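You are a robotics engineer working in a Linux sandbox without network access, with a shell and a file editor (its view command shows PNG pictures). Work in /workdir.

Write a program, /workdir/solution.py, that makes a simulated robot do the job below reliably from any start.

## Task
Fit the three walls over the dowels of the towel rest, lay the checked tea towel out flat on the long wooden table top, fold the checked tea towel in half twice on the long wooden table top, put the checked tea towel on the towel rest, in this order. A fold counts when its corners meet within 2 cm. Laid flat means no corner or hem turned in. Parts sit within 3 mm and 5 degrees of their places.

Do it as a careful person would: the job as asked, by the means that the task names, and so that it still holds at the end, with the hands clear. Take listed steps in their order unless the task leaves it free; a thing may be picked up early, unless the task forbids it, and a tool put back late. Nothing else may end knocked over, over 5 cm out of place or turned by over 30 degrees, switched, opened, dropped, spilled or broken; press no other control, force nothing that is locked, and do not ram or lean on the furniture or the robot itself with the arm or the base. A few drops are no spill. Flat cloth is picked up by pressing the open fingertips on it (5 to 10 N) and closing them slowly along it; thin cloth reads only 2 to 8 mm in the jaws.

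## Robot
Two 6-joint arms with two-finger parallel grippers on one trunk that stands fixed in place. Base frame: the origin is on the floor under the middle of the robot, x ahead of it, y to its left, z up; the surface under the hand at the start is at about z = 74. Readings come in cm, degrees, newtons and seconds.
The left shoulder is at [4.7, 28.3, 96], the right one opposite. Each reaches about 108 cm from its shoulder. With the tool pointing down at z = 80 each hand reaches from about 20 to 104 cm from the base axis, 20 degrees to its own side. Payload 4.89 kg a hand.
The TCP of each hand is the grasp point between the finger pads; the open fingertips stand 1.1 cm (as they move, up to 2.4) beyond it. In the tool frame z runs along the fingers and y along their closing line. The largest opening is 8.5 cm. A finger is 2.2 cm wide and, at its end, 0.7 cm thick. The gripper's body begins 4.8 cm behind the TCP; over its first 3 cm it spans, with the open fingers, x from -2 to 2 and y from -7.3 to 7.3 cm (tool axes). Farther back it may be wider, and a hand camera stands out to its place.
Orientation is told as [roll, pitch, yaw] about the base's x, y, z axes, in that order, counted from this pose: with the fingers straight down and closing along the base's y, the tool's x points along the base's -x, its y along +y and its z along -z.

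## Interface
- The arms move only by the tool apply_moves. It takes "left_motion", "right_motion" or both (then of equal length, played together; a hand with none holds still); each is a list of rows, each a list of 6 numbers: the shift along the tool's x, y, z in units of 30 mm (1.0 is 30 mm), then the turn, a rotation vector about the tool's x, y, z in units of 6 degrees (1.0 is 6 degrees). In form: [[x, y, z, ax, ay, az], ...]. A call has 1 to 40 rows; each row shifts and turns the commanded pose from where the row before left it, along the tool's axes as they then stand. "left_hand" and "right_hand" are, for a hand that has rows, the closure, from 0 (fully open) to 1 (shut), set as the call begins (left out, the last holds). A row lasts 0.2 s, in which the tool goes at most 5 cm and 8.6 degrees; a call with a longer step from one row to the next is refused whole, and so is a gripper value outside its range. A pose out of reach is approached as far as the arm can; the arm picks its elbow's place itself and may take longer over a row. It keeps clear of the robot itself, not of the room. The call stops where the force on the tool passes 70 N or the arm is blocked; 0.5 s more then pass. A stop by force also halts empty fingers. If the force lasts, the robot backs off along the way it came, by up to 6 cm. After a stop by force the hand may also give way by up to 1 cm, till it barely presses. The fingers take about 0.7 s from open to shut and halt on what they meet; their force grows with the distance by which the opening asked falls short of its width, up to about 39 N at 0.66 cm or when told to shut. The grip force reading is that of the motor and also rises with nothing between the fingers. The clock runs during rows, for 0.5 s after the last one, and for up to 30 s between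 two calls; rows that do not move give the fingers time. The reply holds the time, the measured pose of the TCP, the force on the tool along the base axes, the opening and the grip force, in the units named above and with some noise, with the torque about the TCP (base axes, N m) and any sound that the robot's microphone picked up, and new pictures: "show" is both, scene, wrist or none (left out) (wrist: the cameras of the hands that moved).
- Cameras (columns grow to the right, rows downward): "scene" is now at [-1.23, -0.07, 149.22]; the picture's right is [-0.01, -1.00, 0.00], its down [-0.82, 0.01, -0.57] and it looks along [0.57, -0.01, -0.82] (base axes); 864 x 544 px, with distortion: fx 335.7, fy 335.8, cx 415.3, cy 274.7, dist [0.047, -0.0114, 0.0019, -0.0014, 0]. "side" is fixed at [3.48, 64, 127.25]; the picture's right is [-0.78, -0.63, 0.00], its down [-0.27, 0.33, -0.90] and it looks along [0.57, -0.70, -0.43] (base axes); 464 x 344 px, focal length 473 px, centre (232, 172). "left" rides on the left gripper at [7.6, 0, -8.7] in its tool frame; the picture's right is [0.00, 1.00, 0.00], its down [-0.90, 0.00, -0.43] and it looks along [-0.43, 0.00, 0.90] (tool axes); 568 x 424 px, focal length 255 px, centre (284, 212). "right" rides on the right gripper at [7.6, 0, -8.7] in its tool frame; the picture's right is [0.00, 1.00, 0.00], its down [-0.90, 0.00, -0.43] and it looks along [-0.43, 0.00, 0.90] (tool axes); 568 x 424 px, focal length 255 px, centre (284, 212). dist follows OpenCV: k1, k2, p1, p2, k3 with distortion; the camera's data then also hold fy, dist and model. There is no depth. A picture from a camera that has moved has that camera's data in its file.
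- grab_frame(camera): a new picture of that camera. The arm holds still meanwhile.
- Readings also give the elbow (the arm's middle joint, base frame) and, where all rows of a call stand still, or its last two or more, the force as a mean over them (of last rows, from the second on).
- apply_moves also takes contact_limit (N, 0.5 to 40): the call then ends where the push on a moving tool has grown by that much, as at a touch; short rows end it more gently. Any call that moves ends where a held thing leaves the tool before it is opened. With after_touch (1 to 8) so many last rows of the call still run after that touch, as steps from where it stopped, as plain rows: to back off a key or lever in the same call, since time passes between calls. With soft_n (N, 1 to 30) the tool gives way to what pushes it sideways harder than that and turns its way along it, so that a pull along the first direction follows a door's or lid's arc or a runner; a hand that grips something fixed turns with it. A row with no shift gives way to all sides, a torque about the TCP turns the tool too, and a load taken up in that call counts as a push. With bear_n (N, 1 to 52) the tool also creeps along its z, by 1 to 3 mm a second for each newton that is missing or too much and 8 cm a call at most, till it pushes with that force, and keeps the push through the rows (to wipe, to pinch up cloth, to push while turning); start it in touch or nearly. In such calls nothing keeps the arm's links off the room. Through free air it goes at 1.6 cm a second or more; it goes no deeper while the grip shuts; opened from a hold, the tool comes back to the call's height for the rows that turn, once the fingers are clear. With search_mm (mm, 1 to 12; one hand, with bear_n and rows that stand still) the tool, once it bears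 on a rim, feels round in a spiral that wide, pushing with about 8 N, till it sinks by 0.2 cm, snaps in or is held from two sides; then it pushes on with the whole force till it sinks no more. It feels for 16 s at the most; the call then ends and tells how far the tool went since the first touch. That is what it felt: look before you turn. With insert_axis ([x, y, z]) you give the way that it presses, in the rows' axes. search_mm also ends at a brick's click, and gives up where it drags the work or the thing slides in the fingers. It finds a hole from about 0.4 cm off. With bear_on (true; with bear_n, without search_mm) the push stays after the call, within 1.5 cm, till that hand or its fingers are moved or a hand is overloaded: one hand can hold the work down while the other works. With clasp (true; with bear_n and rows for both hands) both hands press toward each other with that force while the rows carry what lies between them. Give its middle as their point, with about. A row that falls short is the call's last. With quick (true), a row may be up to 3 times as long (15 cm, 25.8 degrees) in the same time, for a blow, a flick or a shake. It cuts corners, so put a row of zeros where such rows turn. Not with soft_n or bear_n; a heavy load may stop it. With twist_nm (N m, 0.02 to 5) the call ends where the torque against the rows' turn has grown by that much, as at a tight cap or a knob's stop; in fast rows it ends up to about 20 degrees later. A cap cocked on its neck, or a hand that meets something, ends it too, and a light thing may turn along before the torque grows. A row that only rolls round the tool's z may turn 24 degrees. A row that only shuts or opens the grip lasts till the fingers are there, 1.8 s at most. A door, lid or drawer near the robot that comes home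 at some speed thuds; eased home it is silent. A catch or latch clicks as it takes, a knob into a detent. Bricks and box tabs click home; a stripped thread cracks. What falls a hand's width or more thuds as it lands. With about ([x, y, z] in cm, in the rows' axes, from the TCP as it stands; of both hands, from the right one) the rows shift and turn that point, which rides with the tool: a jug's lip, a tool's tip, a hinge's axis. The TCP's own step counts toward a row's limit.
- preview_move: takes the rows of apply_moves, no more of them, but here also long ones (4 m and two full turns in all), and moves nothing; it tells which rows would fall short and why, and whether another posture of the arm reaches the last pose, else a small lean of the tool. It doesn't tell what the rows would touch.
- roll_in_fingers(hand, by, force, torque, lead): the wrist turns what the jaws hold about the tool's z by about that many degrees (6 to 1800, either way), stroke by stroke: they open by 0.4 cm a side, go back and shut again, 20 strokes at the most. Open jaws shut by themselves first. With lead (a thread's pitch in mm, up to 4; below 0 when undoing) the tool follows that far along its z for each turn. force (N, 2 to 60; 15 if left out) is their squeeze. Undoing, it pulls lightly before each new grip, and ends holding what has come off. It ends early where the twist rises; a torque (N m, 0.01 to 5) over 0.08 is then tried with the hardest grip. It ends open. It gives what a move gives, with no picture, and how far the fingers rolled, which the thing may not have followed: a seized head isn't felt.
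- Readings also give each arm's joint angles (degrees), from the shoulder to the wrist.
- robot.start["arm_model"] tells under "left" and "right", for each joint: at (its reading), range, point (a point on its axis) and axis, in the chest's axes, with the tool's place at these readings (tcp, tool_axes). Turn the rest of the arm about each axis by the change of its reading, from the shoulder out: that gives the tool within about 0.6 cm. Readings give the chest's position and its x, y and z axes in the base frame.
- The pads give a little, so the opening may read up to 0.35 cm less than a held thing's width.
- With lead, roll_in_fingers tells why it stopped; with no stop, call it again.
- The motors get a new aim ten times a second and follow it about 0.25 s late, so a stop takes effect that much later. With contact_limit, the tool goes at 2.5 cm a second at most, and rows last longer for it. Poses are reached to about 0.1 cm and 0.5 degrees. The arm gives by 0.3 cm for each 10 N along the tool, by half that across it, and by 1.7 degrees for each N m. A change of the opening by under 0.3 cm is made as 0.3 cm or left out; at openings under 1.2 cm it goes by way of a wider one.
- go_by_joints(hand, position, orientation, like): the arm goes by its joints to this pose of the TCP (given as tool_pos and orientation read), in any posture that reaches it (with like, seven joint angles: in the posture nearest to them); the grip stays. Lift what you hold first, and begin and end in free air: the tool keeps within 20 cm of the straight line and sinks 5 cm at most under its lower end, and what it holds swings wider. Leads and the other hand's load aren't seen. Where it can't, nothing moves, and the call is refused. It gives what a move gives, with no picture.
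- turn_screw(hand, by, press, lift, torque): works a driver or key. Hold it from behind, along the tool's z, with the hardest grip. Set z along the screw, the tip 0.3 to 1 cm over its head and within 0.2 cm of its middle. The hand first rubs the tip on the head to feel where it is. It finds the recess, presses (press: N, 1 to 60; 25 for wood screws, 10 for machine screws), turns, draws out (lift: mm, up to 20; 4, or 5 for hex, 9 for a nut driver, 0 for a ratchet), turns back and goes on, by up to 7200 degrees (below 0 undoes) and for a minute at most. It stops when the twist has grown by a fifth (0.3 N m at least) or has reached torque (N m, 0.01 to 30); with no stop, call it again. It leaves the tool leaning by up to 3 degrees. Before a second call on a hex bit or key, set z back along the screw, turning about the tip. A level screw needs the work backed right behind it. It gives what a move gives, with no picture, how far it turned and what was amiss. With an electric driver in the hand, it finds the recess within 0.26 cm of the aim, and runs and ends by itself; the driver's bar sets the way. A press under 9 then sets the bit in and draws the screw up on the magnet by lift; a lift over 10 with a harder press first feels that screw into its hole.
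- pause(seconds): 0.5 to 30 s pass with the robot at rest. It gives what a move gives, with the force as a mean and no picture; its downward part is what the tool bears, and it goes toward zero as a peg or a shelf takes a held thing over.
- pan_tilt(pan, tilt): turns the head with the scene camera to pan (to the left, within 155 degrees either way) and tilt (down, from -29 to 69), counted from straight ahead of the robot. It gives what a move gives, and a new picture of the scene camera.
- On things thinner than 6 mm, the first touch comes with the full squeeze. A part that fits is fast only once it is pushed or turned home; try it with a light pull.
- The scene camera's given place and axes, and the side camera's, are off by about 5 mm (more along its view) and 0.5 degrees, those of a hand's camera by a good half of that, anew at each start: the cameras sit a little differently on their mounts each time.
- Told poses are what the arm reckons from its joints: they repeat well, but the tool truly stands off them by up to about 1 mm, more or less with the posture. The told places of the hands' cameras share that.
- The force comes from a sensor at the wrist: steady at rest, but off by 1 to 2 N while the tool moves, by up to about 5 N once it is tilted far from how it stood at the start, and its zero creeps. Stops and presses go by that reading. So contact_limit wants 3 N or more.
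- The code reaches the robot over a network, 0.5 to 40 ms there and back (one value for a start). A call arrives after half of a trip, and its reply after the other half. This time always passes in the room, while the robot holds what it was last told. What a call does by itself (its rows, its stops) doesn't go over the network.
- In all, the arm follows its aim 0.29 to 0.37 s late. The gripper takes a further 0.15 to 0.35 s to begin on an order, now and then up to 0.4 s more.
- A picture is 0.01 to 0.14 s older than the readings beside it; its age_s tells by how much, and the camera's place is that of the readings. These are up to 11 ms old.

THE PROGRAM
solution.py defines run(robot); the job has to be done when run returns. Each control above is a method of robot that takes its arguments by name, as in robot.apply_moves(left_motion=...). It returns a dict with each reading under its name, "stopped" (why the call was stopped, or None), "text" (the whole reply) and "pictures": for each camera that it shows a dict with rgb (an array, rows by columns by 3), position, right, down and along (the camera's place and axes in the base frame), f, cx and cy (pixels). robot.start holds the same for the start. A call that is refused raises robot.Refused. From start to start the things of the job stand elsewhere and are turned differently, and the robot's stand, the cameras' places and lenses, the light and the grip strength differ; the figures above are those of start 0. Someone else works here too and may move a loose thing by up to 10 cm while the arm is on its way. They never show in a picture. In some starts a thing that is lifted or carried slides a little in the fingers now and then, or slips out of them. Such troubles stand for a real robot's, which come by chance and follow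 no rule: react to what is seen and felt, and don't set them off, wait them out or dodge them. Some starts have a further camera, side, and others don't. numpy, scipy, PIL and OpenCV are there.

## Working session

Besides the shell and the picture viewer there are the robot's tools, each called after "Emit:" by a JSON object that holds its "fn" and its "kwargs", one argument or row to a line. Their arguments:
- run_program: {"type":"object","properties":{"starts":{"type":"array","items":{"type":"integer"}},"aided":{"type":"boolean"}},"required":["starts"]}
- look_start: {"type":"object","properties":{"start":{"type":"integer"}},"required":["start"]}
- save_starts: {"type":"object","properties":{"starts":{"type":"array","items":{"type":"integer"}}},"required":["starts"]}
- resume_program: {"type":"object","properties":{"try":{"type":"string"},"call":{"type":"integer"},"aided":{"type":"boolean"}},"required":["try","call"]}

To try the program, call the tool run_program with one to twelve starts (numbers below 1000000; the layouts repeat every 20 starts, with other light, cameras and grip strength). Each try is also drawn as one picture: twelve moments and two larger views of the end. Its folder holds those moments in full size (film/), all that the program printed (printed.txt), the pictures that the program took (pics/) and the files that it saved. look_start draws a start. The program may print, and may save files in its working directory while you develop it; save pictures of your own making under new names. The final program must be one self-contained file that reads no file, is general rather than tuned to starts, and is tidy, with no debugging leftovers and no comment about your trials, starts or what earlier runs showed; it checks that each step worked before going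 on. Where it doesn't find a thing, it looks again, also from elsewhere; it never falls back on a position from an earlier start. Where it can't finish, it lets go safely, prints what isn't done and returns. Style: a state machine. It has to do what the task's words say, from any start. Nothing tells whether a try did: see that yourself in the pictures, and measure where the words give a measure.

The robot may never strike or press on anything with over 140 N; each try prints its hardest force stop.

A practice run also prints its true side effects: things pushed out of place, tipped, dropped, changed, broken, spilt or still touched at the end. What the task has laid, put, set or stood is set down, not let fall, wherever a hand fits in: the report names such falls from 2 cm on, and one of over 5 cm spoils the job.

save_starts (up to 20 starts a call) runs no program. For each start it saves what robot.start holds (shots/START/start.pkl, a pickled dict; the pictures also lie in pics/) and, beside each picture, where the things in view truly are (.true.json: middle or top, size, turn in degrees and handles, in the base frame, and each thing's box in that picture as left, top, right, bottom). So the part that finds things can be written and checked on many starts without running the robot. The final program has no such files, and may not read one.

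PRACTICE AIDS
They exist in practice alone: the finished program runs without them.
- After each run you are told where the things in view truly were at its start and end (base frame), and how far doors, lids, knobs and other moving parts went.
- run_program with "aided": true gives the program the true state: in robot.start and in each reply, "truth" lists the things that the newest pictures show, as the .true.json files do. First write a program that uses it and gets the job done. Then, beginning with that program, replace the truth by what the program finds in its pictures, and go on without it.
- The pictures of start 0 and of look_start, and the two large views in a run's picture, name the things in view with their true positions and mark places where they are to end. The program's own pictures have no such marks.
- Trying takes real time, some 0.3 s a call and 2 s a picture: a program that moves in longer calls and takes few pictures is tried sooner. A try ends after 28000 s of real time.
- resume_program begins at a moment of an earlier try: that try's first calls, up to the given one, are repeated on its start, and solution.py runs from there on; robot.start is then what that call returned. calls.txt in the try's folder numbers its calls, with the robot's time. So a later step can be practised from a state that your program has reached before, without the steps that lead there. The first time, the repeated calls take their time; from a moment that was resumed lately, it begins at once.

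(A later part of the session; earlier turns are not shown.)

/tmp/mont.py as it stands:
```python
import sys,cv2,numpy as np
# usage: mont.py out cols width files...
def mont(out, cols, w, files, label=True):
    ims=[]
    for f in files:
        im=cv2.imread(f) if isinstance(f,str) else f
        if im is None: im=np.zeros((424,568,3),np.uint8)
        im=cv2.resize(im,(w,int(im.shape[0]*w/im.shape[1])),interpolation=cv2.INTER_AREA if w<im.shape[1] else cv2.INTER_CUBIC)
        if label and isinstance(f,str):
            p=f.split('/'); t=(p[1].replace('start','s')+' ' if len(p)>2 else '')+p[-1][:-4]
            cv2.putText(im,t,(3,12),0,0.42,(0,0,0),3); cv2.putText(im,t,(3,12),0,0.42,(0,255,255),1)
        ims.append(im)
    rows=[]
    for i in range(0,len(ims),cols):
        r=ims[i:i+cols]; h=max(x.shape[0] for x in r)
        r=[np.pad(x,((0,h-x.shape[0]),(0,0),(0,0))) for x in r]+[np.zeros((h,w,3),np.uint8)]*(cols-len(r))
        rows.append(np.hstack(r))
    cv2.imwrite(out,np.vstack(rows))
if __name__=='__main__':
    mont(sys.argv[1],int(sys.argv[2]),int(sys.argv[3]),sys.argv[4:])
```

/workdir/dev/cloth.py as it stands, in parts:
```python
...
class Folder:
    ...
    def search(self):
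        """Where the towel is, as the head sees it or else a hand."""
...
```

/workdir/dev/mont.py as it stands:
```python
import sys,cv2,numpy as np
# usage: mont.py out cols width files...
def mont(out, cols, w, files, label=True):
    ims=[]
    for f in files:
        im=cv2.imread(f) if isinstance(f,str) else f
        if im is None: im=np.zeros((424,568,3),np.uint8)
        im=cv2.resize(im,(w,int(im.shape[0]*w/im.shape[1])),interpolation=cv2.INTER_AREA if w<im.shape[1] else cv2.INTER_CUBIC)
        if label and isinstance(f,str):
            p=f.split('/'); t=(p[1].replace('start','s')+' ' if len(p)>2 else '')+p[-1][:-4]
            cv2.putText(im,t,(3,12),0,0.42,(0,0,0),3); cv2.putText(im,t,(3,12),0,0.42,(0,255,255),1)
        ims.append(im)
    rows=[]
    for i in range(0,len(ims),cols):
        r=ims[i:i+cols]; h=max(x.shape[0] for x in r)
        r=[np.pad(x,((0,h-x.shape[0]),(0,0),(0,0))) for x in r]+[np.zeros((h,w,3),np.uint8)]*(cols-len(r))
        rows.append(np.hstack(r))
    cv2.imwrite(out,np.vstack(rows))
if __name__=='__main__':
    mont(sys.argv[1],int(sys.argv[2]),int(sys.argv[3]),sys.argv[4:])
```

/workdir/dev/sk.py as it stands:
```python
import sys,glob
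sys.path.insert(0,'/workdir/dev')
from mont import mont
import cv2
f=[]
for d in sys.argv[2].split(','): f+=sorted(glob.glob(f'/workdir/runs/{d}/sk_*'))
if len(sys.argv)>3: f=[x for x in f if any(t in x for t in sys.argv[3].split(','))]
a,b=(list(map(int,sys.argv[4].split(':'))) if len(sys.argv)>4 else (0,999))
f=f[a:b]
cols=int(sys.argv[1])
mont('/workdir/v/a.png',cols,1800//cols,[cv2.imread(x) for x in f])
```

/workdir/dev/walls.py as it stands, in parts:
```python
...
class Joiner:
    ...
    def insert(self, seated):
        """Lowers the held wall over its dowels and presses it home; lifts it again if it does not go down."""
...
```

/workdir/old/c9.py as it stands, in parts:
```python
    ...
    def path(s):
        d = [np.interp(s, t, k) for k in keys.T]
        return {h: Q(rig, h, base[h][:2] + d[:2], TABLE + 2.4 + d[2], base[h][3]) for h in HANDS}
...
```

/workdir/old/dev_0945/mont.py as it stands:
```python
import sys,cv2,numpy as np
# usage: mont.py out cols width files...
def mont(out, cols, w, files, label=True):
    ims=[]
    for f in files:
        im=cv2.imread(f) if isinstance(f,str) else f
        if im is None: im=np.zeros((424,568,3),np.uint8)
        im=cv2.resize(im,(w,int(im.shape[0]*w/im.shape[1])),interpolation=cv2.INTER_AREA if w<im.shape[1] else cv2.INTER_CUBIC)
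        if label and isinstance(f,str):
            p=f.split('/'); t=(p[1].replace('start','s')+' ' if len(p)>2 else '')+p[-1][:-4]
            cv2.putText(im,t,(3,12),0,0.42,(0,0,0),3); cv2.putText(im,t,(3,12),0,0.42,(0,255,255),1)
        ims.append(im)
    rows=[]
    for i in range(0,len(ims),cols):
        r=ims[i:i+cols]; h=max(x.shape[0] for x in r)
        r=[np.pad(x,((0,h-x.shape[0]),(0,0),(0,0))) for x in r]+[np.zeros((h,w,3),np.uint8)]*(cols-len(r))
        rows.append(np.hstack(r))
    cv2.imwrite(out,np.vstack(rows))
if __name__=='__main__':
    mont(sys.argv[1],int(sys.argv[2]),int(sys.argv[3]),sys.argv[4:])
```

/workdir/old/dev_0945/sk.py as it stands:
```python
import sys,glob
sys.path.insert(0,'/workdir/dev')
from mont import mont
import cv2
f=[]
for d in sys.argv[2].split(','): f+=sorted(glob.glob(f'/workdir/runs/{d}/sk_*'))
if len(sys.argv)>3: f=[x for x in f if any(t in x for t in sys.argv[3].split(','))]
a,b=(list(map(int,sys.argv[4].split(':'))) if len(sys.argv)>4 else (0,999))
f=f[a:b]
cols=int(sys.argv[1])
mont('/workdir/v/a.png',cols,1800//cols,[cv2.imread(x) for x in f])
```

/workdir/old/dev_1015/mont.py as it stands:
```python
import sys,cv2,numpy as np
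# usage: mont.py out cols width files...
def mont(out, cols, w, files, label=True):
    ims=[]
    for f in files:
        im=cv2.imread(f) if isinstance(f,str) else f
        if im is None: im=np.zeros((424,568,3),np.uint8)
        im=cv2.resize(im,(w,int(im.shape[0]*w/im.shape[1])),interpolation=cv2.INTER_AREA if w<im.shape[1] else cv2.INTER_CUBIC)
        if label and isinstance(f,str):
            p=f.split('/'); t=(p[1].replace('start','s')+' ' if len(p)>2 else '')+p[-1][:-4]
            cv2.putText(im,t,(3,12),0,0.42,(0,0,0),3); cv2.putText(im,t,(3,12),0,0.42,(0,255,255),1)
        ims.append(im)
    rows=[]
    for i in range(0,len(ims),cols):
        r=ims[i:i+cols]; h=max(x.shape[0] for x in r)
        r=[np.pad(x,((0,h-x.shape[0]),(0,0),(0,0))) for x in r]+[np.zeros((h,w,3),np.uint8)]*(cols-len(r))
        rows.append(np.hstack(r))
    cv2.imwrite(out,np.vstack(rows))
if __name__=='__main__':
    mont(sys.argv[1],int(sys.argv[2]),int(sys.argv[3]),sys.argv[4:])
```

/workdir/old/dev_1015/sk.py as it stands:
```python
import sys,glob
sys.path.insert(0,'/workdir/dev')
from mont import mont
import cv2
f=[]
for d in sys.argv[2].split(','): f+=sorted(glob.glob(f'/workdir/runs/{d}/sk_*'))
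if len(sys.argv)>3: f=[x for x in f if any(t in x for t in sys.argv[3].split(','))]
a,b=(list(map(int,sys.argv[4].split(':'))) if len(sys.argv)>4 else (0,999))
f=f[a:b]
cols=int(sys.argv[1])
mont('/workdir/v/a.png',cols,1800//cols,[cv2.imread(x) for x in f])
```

```bash
cd /workdir && cat > dev/lg.py <<'EOF'
import sys,re,glob
skip=('STATE survey','STATE check_','STATE locate','inspect','aim ','pressed','walls ','STATE fit_wall','STATE calibrate','calibrated','STATE put_towel','STATE put_wall','   then','hanging')
for d in sorted(glob.glob(f'/workdir/runs/{sys.argv[1]}_*')):
    if len(sys.argv)>2 and sys.argv[2]!='all' and d.split('start')[-1] not in sys.argv[2].split(','): continue
    print('==',d.split('/')[-1]); out=[]; last=''
    for l in open(d+'/log.txt'):
        m=re.match(r'^\[ *(\d+)\| *(\d+)\.\d\] (.*)',l.rstrip())
        if not m: continue
        t,l=m.group(2),m.group(3)
        if any(l.startswith(s) or (s=='hanging' and s in l) for s in skip): continue
        l=re.sub(r' +',' ',l.replace("'",'').replace(', ',' ').replace('left','L').replace('right','R')).strip()
        if l.startswith('inserted'): l='ins%.1f'%float(re.findall(r'[-\d.]+',l)[2]); out[-1:]=[(out[-1] if out else '')+' '+l]; continue
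        if l.startswith('seen'):
            v=re.search(r'\]\] ([\d.]+) ([\d.]+) gaps \[(.*)\]',l); g=sorted(map(float,v.group(3).split()))
            l='open %s'%v.group(1)+(' gaps %s'%g[:2] if g[1]<4 and g[2]>4 else ' MAXGAP %s'%g[-1] if g[-1]<6 else '')
        elif l.startswith('sheet'):
            n=list(map(float,re.findall(r'[-\d.]+',l))); l='%.1fx%.1f d%.1f'%tuple(n[:3])+(' a%.0f'%n[-1] if n[2]>2 else '')
        elif l.startswith('pinched'):
            l='p'+('h' if re.search(r'^pinched [\d.]+ \[[LR]',l) else '')+' '.join('%s%s'%(h,w) for h,w in re.findall(r'\(([LR]) ([\d.]+)',l))
        elif l.startswith('stretched'): l='span '+l.split()[1]
        elif l.startswith('smoothed'): l='slack '+l.split()[1]
        elif l.startswith('flap'): l='flap %s %s'%(l.split()[1],l.split()[-1])
        elif l.startswith('tent'): continue
        if l.startswith(('STATE','SETBACK')):
            if l==last and 'survey' in l: continue
            out.append(t+' '+l.replace('STATE ','')[:130]); last=l
        elif out: out[-1]+=' | '+l[:150]
    print('\n'.join(out))
EOF
python3 dev/lg.py 042
```

```text
== 042_start40
 ins0.0 ins0.1 ins1.7 | searched [ 0. 0.07 -0.17 -0.2 0.19 0.12] [-0.1 -0.5 0.8] | open 0.21 | 19.6x17.7 d5.9 a248
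174 draw_out | pL0.47 | open 0.22 | 15.6x25.5 d5.1 a274
200 double_over | pL0.44 | pR0.4 | span 39.85 | open 0.28 gaps [2.5, 3.5] | 10.1x42.0 d3.7 a332
265 draw_out | pL0.36 | open 0.35 | 15.1x36.9 d5.2 a411
296 double_over | pL0.25 | pR0.47 | span 47.27 | open 0.54 | 21.9x44.9 d11.1 a659
363 open_out | flap -39.348633 22.49 | phL0.25 R0.32 | span 34.66 | open 0.77 | 28.0x39.8 d7.8 a965
405 lay_again | pL0.25 R0.4 | span 39.97 | open 0.83 | 27.0x42.0 d2.6 a1044
444 lay_again | pL0.25 R0.21 | span 37.52 | open 0.82 | 28.0x39.3 d2.7 a1056
485 draw_out | pL0.29 | open 0.34 | 12.3x44.8 d7.3 a382
515 double_over | pL0.29 | pR0.29 | span 44.29 | open 0.43 | 16.3x46.3 d9.8 a521
579 draw_out | phL0.32 | open 0.29 | 12.4x36.3 d3.2 a351
608 double_over | phL0.25 | pR0.29 | span 53.33 | open 0.47 | 20.1x48.0 d14.1 a560
675 open_out | flap 44.93039 12.78
675 SETBACK open_out the towel shows no free flap | open 0.47 | 19.9x47.6 d14.0 a555
683 draw_out | phL0.32 | open 0.34 | 14.9x45.1 d8.4 a399
720 double_over | pL0.47 | phR0.29 | span 50.40 | open 0.57 | 20.3x48.2 d10.5 a695
782 open_out | flap -34.33229 18.69 | phL0.25 R0.25 | span 38.73 | open 0.88 | 28.3x42.5 d3.5 a1108
824 lay_again | pL0.36 R0.0 | pR0.21 | span 35.95 | open 0.80 | 26.8x42.3 d4.0 a1017
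871 lay_again | pL0.36 R0.21 | span 38.94
905 give_up
911 clear_hands
== 042_start41
 ins0.0 | shift [ 27.42 -26.31 88.78] 1.60 0 0.00 2.80 [-0. -0.05 0.05 -0.13 -0.08 -0.19] | closed 1.61 [0. 0.1 0.5] ins1.7 | searched [-0.01 -0.04 0. -0.47 -0. 0.3 ] [-0.5 -1.4 3.5] | shift [ 22.76 -29.72 90. ] 1.60 0 0.00 2.80 [-0.04 -0.03 -0.08 -0.07 -0.02 -0.21] | closed 1.61 [-0.2 0.4 3.1] ins1.7 | searched [-0.5 -0.21 -0.11 0.39 0.51 -0.18] [2.6 3.7 5.9] | open 0.23 | 18.7x19.0 d6.4 a278
245 draw_out | pL0.21 | open 0.31 | 15.4x35.5 d6.0 a393
277 double_over | pL0.31 | pR0.31 | span 41.69 | open 0.45 | 18.6x42.4 d10.3 a567
339 draw_out | pL0.0 | pL0.29 | open 0.41 | 20.5x34.6 d9.8 a504
382 double_over | pL0.23 | pR0.29 | span 52.26 | short L [ 36.65 47.76 78.37 -89.9 0.4 -0.2 ] [ 35. 47.56 76.8 -90. 0. 0. ]
438 SETBACK double_over the L hands move ended early: stopped in row 26 (R hand): the force on the tool passed its limit at 92 N (the  | open 0.35 | 23.3x24.5 d6.7 a422
463 draw_out | pL0.29 | open 0.34 | 15.0x41.0 d7.5 a401
493 double_over | pL0.29 | pR0.29 | span 52.95 | short L [38.01 47.86 79.67 89.8 -0.2 -0.1 ] [35. 47.91 76.8 90. 0. 0. ]
545 SETBACK double_over the L hands move ended early: stopped in row 25 (R hand): the force on the tool passed its limit at 70 N (the  | open 0.28 | 22.0x23.4 d6.2 a333
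569 draw_out | phL0.23 | open 0.43 | 17.9x39.1 d8.0 a520
597 double_over | pL0.21 | pR0.31 | span 44.55 | open 0.60 | 24.3x47.9 d13.6 a731
666 open_out | flap -43.24993 23.42 | phL0.21 R0.23 | span 39.87 | open 0.85 | 28.9x41.9 d8.0 a1079
709 lay_again | pL0.91 R0.36 | span 41.23 | open 0.90 | 27.8x43.5 d2.9 a1158
752 lay_again | pL0.21 R0.23 | span 39.53 | open 0.90 | 28.2x43.5 d2.4 a1151
790 lay_again | pL0.0 R0.21 | pL0.23 | span 40.30 | open 0.95 | 28.6x43.5 d1.1
843 smooth | slack 2.41 | slack 0.71 | open 1.00 | 29.4x44.4 d0.7
879 fold_across | pR0.23 L0.23
907 give_up
913 clear_hands
== 042_start42
 ins-0.0 ins1.6 | searched [ 0.06 -0.25 -0.03 -0.43 0.5 0. ] [0.1 0.1 1.7] | shift [ 27.8 -31.03 86.32] 1.60 0 0.00 2.80 [-0.07 -0.01 -0.09 -0.06 -0.19 0.14] | closed 1.61 [-2. 1.1 8.7] ins0.0 | open 0.27 | 19.8x20.6 d6.8 a325
205 draw_out | pL0.35 | open 0.28 | 15.5x33.2 d6.3 a322
232 double_over | pL0.29 | pR0.29 | span 52.99 | open 0.63 | 23.5x48.9 d13.4 a759
298 open_out | flap 35.76629 22.48 | phL0.24 R0.0 | pR0.29 | span 38.66 | open 0.93 | 28.3x42.8 d1.7
349 smooth | slack 2.22 | slack 1.10 | open 0.98 | 28.9x44.2 d0.9
380 fold_across | pR0.29 L0.29 | open 0.52 gaps [0.8, 1.0] | 30.1x21.8 d0.8
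420 fold_along | pR0.29 | squeezed 0.33 39.10 | open 0.27 MAXGAP 3.6 | 16.2x22.0 d1.7
481 draw_out | pL0.2 | open 0.33 | 13.7x37.9 d4.0 a376
512 double_over | phL0.29 | pR0.29 | span 50.97 | open 0.60 | 20.6x49.3 d11.9 a720
578 open_out | flap 34.1055 19.09 | pL0.29 R0.29 | span 40.52 | open 0.79 | 23.7x43.0 d2.3 a937
619 lay_again | pL0.11 R0.0 | pL0.29 R0.09 | pR0.24 | span 38.55 | open 0.75 | 24.1x42.6 d3.1 a932
679 lay_again | pL0.29 R0.0 | pR0.29 | span 36.67 | open 0.86 | 25.8x42.2 d2.7 a1038
733 lay_again | pL0.0 R0.33 | pL0.24 | span 39.49 | open 0.77 | 24.6x43.0 d4.4 a968
783 lay_again | pL0.29 R0.0 | pR0.24 | span 37.95 | open 0.93 | 27.7x43.7 d2.5 a1170
836 lay_again | pL0.0 R0.24 | pL0.29 | span 38.90 | open 0.93 | 28.3x43.0 d2.6 a1180
884 draw_out | pL0.24
912 give_up
918 clear_hands
== 042_start46
 ins-0.0 ins-0.0 ins0.0 | open 0.27 | 20.1x21.0 d6.3 a326
172 draw_out | pL0.24 | open 0.35 | 16.4x31.8 d4.2 a438
199 double_over | pL0.36 | pR0.28 | span 42.71 | open 0.37 | 18.3x42.1 d10.7 a449
265 draw_out | phL0.32 | open 0.30 | 13.7x38.8 d6.1 a371
300 double_over | pL0.28 | phR0.24 | span 49.05 | open 0.39 | 17.5x47.5 d12.3 a463
364 open_out | flap -27.157318 17.30 | phL0.16 R1.24 | pL0.92 | span 39.15 | open 0.90 | 28.7x43.5 d7.4 a1132
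414 lay_again | pL0.24 R0.16 | pR0.28 | span 39.35 | open 0.93 | 28.1x43.3 d1.5
464 smooth | slack 3.96 | slack 0.83 | open 1.00 | 29.3x44.4 d0.6
497 fold_across | pR0.28 L0.28 | open 0.52 gaps [0.8, 0.9] | 30.0x22.0 d0.8
534 fold_along | pR0.24 | squeezed 0.40 37.50 | open 0.27 MAXGAP 1.8 | 15.2x22.2 d1.7
588 draw_out | pL0.32 | open 0.15 | 15.8x15.1 d3.4 a193
619 double_over | pL0.6
647 SETBACK double_over the towel is not where it was seen | open 0.15 | 14.2x14.8 d2.7 a176
669 draw_out | pL0.56 | open 0.14 | 14.2x14.5 d2.5 a160
698 double_over | pL0.44 | pR0.32 | span 37.67 | open 0.38 | 20.6x37.5 d14.4 a459
763 draw_out | phL0.24 | open 0.38 | 14.4x43.2 d7.7 a471
792 double_over | pL0.24 | pR0.24 | span 53.71 | open 0.47 | 20.8x50.3 d17.4 a553
859 open_out | flap 37.948647 21.80 | phL0.24 R0.28 | span 37.89 | open 0.83 | 28.0x40.2 d5.4 a1050
902 give_up
907 clear_hands
== 042_start50
 ins0.0 ins0.0 ins0.0 | open 0.23 | 18.9x19.0 d5.3 a282
186 draw_out | pL0.36 | open 0.18
231 SETBACK survey the towel was not found
836 give_up
840 clear_hands
== 042_start59
 ins-0.0 ins0.0 ins1.6 | searched [-0.17 -0.28 -0.01 -0.09 0.6 -0.08] [ 1.4 -0.7 2.8] | open 0.27 | 20.3x19.8 d6.0 a307
175 draw_out | pL0.21 | open 0.32 | 19.2x29.0 d10.7 a388
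206 double_over | pL0.12 | pL0.23 | pR0.39 | span 41.36 | open 0.46 | 25.0x35.7 d15.5 a557
285 draw_out | phL0.28 | open 0.45 | 17.5x40.9 d5.8 a560
316 double_over | pL0.16 | pL1.08 | pR0.0 | pR0.23 | span 51.33 | open 0.57 | 21.2x48.3 d10.8 a693
408 open_out | flap 35.430405 22.19 | phL0.23 R0.32 | span 39.44 | open 0.86 | 28.0x42.7 d3.8 a1080
456 lay_again | pL0.28 R0.21 | span 40.93 | open 0.96 | 28.8x43.5 d1.1
495 smooth | slack 2.09 | slack 0.47 | open 1.00 | 29.4x44.4 d0.7
528 fold_across | pR0.23 L0.28 | open 0.53 gaps [0.5, 0.6] | 29.6x22.2 d0.7
566 fold_along | pR0.39 | squeezed 0.64 6.40 | short L [ 41.88 23.48 76.85 -89.84 0.23 -44.7 ] [ 38.88 23.48 90.85 -89.84 0.23 -44.7 ]
615 SETBACK fold_along the L hands move ended early: out of reach | open 0.29 MAXGAP 1.4 | 15.2x22.4 d0.8
625 draw_out | pL0.28 | open 0.33 | 14.4x33.6 d4.8 a407
656 double_over | pL0.37 | pR0.28 | span 49.63 | open 0.61 | 23.0x49.3 d14.0 a742
724 open_out | flap -31.68348 22.26 | pL0.21 R0.23 | span 40.63 | open 0.96 | 28.8x43.7 d1.4
767 smooth | slack 1.92 | slack 1.46 | open 1.00 | 29.2x44.3 d0.8
803 fold_across | pR0.28 L0.23 | open 0.54 gaps [0.7, 1.0] | 29.9x22.0 d0.8
840 fold_along | pR0.28 | squeezed 0.44 10.10 | short L [ 41.5 23.39 77.02 -90. 0. -44.7 ] [ 38.82 23.5 90.84 -90. 0. -45.2 ]
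892 SETBACK fold_along the L hands move ended early: out of reach | open 0.26 MAXGAP 1.6 | 15.5x22.2 d2.0
903 give_up
908 clear_hands
```

```bash
cd /workdir && python3 dev/sk.py 7 042_start40,042_start42 survey
```

```text
(no output)
```

View /workdir/v/a.png

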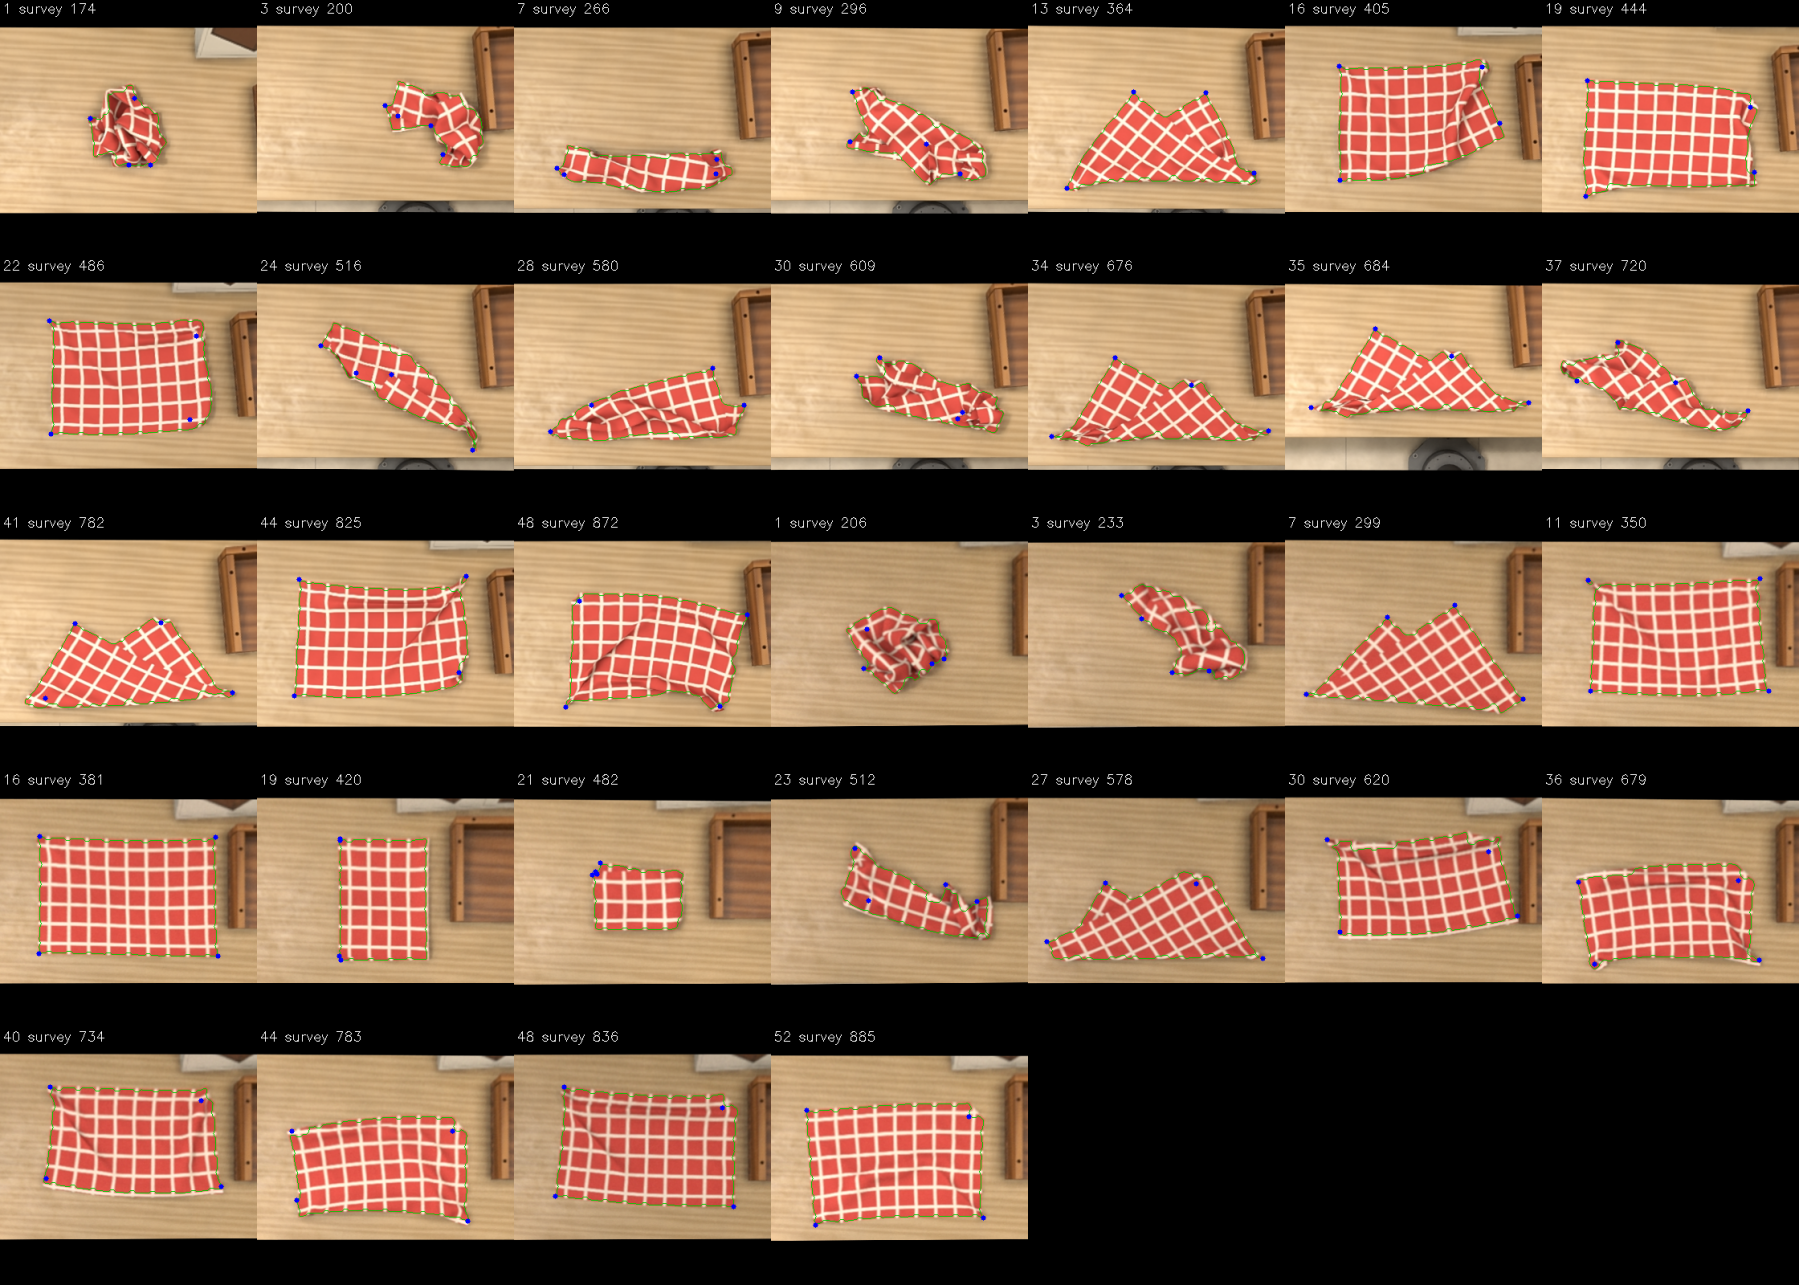

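```bash
cd /workdir && python3 dev/sk.py 8 042_start41,042_start46,042_start59,042_start50 survey 0:48
```

```text
(no output)
```

View /workdir/v/a.png

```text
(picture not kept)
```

```bash
cd /workdir && awk '$1>175 && $1<215' runs/042_start50/trace.txt | cut -c1-250; grep -A3 "^20[0-9]\." runs/042_start50/trace.txt | grep "^   " | head
```

```text
176.6 apply_moves [1] {'right_hand': 0.7317647058823529} r [83.53 -0.23 79.04 -5.4   0.09 -0.11] F[0.5 0.1 1. ] w2.31 g0  
178.1 apply_moves [4] {} r [83.53 -0.1  86.06 -5.4  -0.2   0.02] F[ 0.  -0.2  1.3] w2.31 g0  
180.6 apply_moves [9] {'right_hand': 0.0} r [ 81.61 -14.95 103.27  -0.1    0.3   -0.  ] F[0.7 0.4 1.1] w8.51 g0  
183.8 apply_moves [12, 12] {'left_hand': 0.0, 'right_hand': 0.0} l [ 42.07  49.96 108.42  -0.3   -0.    -0.2 ] F[ 0.4 -0.5 -0.1] w8.51 g0 r [ 42.13 -32.16 108.55   0.4   -0.     0.1 ] F[0.9 0.5 1. ] w8.51 g0  
186.9 apply_moves [12] {'left_hand': 0.0} l [ 73.32  23.93 117.29   0.3   -0.     0.2 ] F[-0.2 -0.3  0.3] w8.51 g0  
189.9 apply_moves [11] {'left_hand': 0.0} l [83.45 31.26 88.41 46.2   0.21  0.08] F[ 0.1 -0.2  0. ] w8.51 g0  
192.0 apply_moves [7] {'left_hand': 0.4117647058823529} l [83.28 31.65 77.16 47.6  -0.2  -0.22] F[-0.1 -0.2 -0.1] w5.05 g0  
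194.2 apply_moves [7] {'bear_n': 7.0} l [83.41 31.58 76.14 47.5  -0.61 -0.66] F[-0.7 -1.4  7.3] w5.08 g1  
199.8 apply_moves [1] {'bear_n': 7.0, 'left_hand': 1.0} l [83.42 31.58 76.53 47.4  -0.2  -0.36] F[ 0.8 -0.5  6.9] w0.36 g6  
200.9 apply_moves [2] {'left_hand': 1.0} l [83.32 31.59 78.11 47.4  -0.21 -0.08] F[-0.1 -0.3 -0.7] w0.36 g5  
205.4 apply_moves [19] {} l [ 56.29  48.8  132.41  46.4    0.21   0.08] F[ 0.2 -0.5 -0.5] w0.36 g5  
211.4 apply_moves [26] {} l [37.87  6.7  79.55 46.5  -0.    0.  ] F[ 0.1 -0.8 -0.3] w0.36 g5  
213.1 apply_moves [1] {'left_hand': 0.3529411764705882} l [37.85  6.7  79.52 46.5  -0.    0.  ] F[ 0.1 -0.7 -0.1] w5.54 g0  
```

```bash
cd /workdir && ls runs/042_start42/pics | tail -60 | tr '\n' ' '; python3 dev/sk.py 6 042_start42 close 8:32
```

```text
322_left.json 322_left.png 334_right.json 334_right.png 336_right.json 336_right.png 350_left.json 350_left.png 352_left.json 352_left.png 353_right.json 353_right.png 367_left.json 367_left.png 369_left.json 369_left.png 370_right.json 370_right.png 377_left.json 377_left.png 378_right.json 378_right.png 384_right.json 384_right.png 398_left.json 398_left.png 400_left.json 400_left.png 401_right.json 401_right.png 407_right.json 407_right.png 421_left.json 421_left.png 424_left.json 424_left.png 425_right.json 425_right.png 431_left.json 431_left.png 445_left.json 445_left.png 447_left.json 447_left.png 448_right.json 448_right.png 454_right.json 454_right.png 468_left.json 468_left.png 470_left.json 470_left.png 471_right.json 471_right.png 477_left.json 477_left.png 491_left.json 491_left.png 493_left.json 493_left.png 
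```

View /workdir/v/a.png

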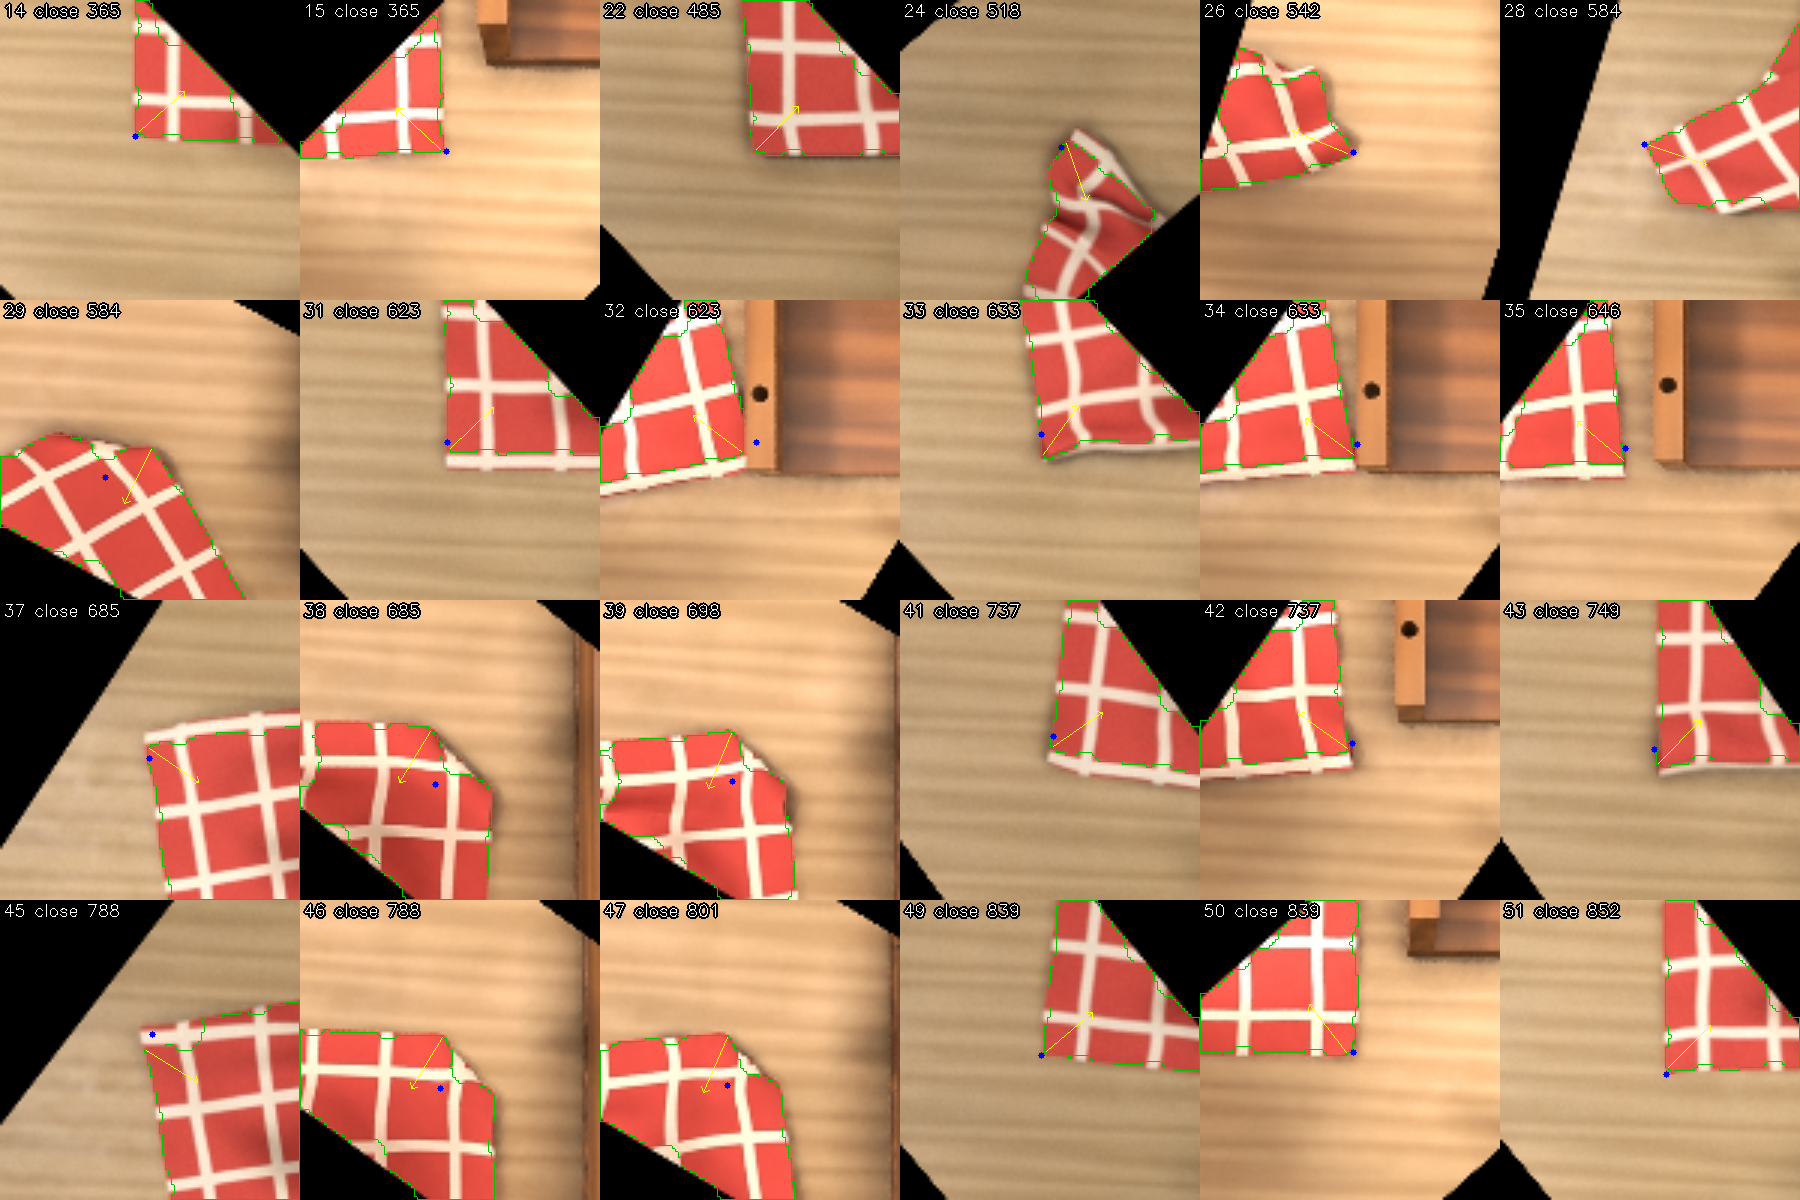

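```bash
cd /workdir && for s in 42 46 59; do grep -A12 "STATE fold_along" runs/042_start$s/log.txt | grep "tent\|hanging\|seen\|squeezed" | cut -c1-230; done; python3 - <<'EOF'
import sys,glob,json,cv2,numpy as np
sys.path.insert(0,'/workdir/dev')
from mont import mont
ims=[]
for s,t in ((42,'021'),(46,'031'),(59,'032'),(59,'051')):
    im=cv2.imread(f'/workdir/runs/042_start{s}/sk_{t}_survey.png'); h=im.shape[0]//2
    ims.append(cv2.resize(im[h-80:h+80,h-90:h+90],None,fx=2.5,fy=2.5,interpolation=cv2.INTER_CUBIC))
for s in (42,46,59):
    L=[l for l in open(f'/workdir/runs/042_start{s}/calls.txt') if 'grab' in l]
    print(s,[l.strip()[:40] for l in L if 'scene' in l])
mont('/workdir/v/a.png',4,450,ims)
EOF
```

```text
[1088|442.1]    tent [[35.4, 8.0, 74.1], [36.1, 8.7, 74.3], [63.2, 7.7, 74.7], [62.8, 8.2, 74.3]] 0.31 88.10 gaps [1.0, 0.8, 27.4, 27.1, 27.8, 26.7]
[1119|449.6]    squeezed 0.33 39.10
[1171|456.3]    hanging [-0.3 -0.3 -0.3] [-0.3  0.2 -1.2] [[65.9, 15.3, 74.5], [65.7, 16.0, 76.5], [68.3, 16.6, 77.0], [67.4, 17.5, 77.6]] 0.09 91.40 gaps [2.1, 1.4, 4.1, 2.7, 3.7, 2.5]
[1257|481.8]    seen [[58.1, 15.4, 74.1], [55.4, 16.2, 74.1], [55.9, 16.5, 75.1], [55.1, 17.3, 74.5]] 0.27 76.50 gaps [2.8, 1.3, 3.6, 1.2, 2.7, 1.2]
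[1591|552.9]    tent [[43.3, 9.2, 74.6], [43.9, 9.1, 74.1], [70.7, 7.2, 74.2], [70.7, 7.9, 74.3]] 0.32 88.20 gaps [0.8, 0.7, 27.4, 26.9, 27.5, 26.8]
[1610|555.9]    squeezed 0.40 37.50
[1656|562.3]    hanging [ 0.1 -0.3 -0.1] [ 0.6  0.2 -0.4] [[69.2, 17.1, 76.8], [69.6, 16.3, 76.0], [70.0, 16.6, 76.4], [70.1, 16.9, 77.0]] 0.09 91.70 gaps [1.2, 0.7, 0.9, 0.6, 1.0, 1.3]
[1745|588.5]    seen [[57.9, 17.2, 74.1], [59.4, 16.2, 74.1], [59.3, 16.4, 74.5], [58.9, 16.8, 74.7]] 0.27 76.50 gaps [1.8, 0.6, 1.2, 0.5, 1.7, 1.0]
[1574|586.5]    tent [[65.7, 16.6, 74.5], [65.9, 17.0, 74.7], [39.6, 17.3, 74.3], [39.9, 16.9, 74.1]] 0.30 89.70 gaps [0.5, 0.5, 25.8, 26.3, 26.1, 26.0]
[1647|597.9]    squeezed 0.64 6.40
[1704|604.3]    hanging [-1.2 -2.3 -0.1] [-0.2  1.6  0.3] [[67.8, 26.4, 76.9], [68.4, 26.7, 78.1], [65.5, 26.8, 77.2], [66.3, 26.3, 76.5]] 0.06 92.10 gaps [1.4, 1.2, 1.6, 3.0, 2.4, 2.7]
[1815|625.8]    seen [[56.1, 26.0, 74.8], [55.2, 26.3, 74.9], [55.5, 26.5, 74.1], [56.3, 25.9, 74.1]] 0.29 75.30 gaps [1.0, 1.0, 0.7, 0.9, 1.0, 1.4]
[2735|863.2]    tent [[40.0, 17.6, 74.2], [40.5, 17.9, 74.2], [67.1, 16.2, 74.1], [66.7, 17.0, 74.3]] 0.31 88.40 gaps [0.6, 0.9, 26.7, 26.7, 27.1, 26.2]
[2793|874.6]    squeezed 0.44 10.10
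[2850|881.1]    hanging [-0.2 -2.4 -1. ] [ 0.1  0.5 -0.1] [[65.0, 26.2, 77.0], [65.0, 25.7, 76.3], [66.1, 25.7, 76.3], [66.5, 26.0, 77.4]] 0.09 91.70 gaps [0.9, 1.2, 1.6, 1.1, 1.4, 1.9]
[2959|903.6]    seen [[55.7, 25.9, 74.3], [57.2, 25.6, 74.1], [57.1, 25.2, 74.3], [56.0, 25.7, 74.6]] 0.26 76.60 gaps [1.5, 1.2, 0.5, 0.5, 1.6, 1.3]
42 []
46 []
59 []
```

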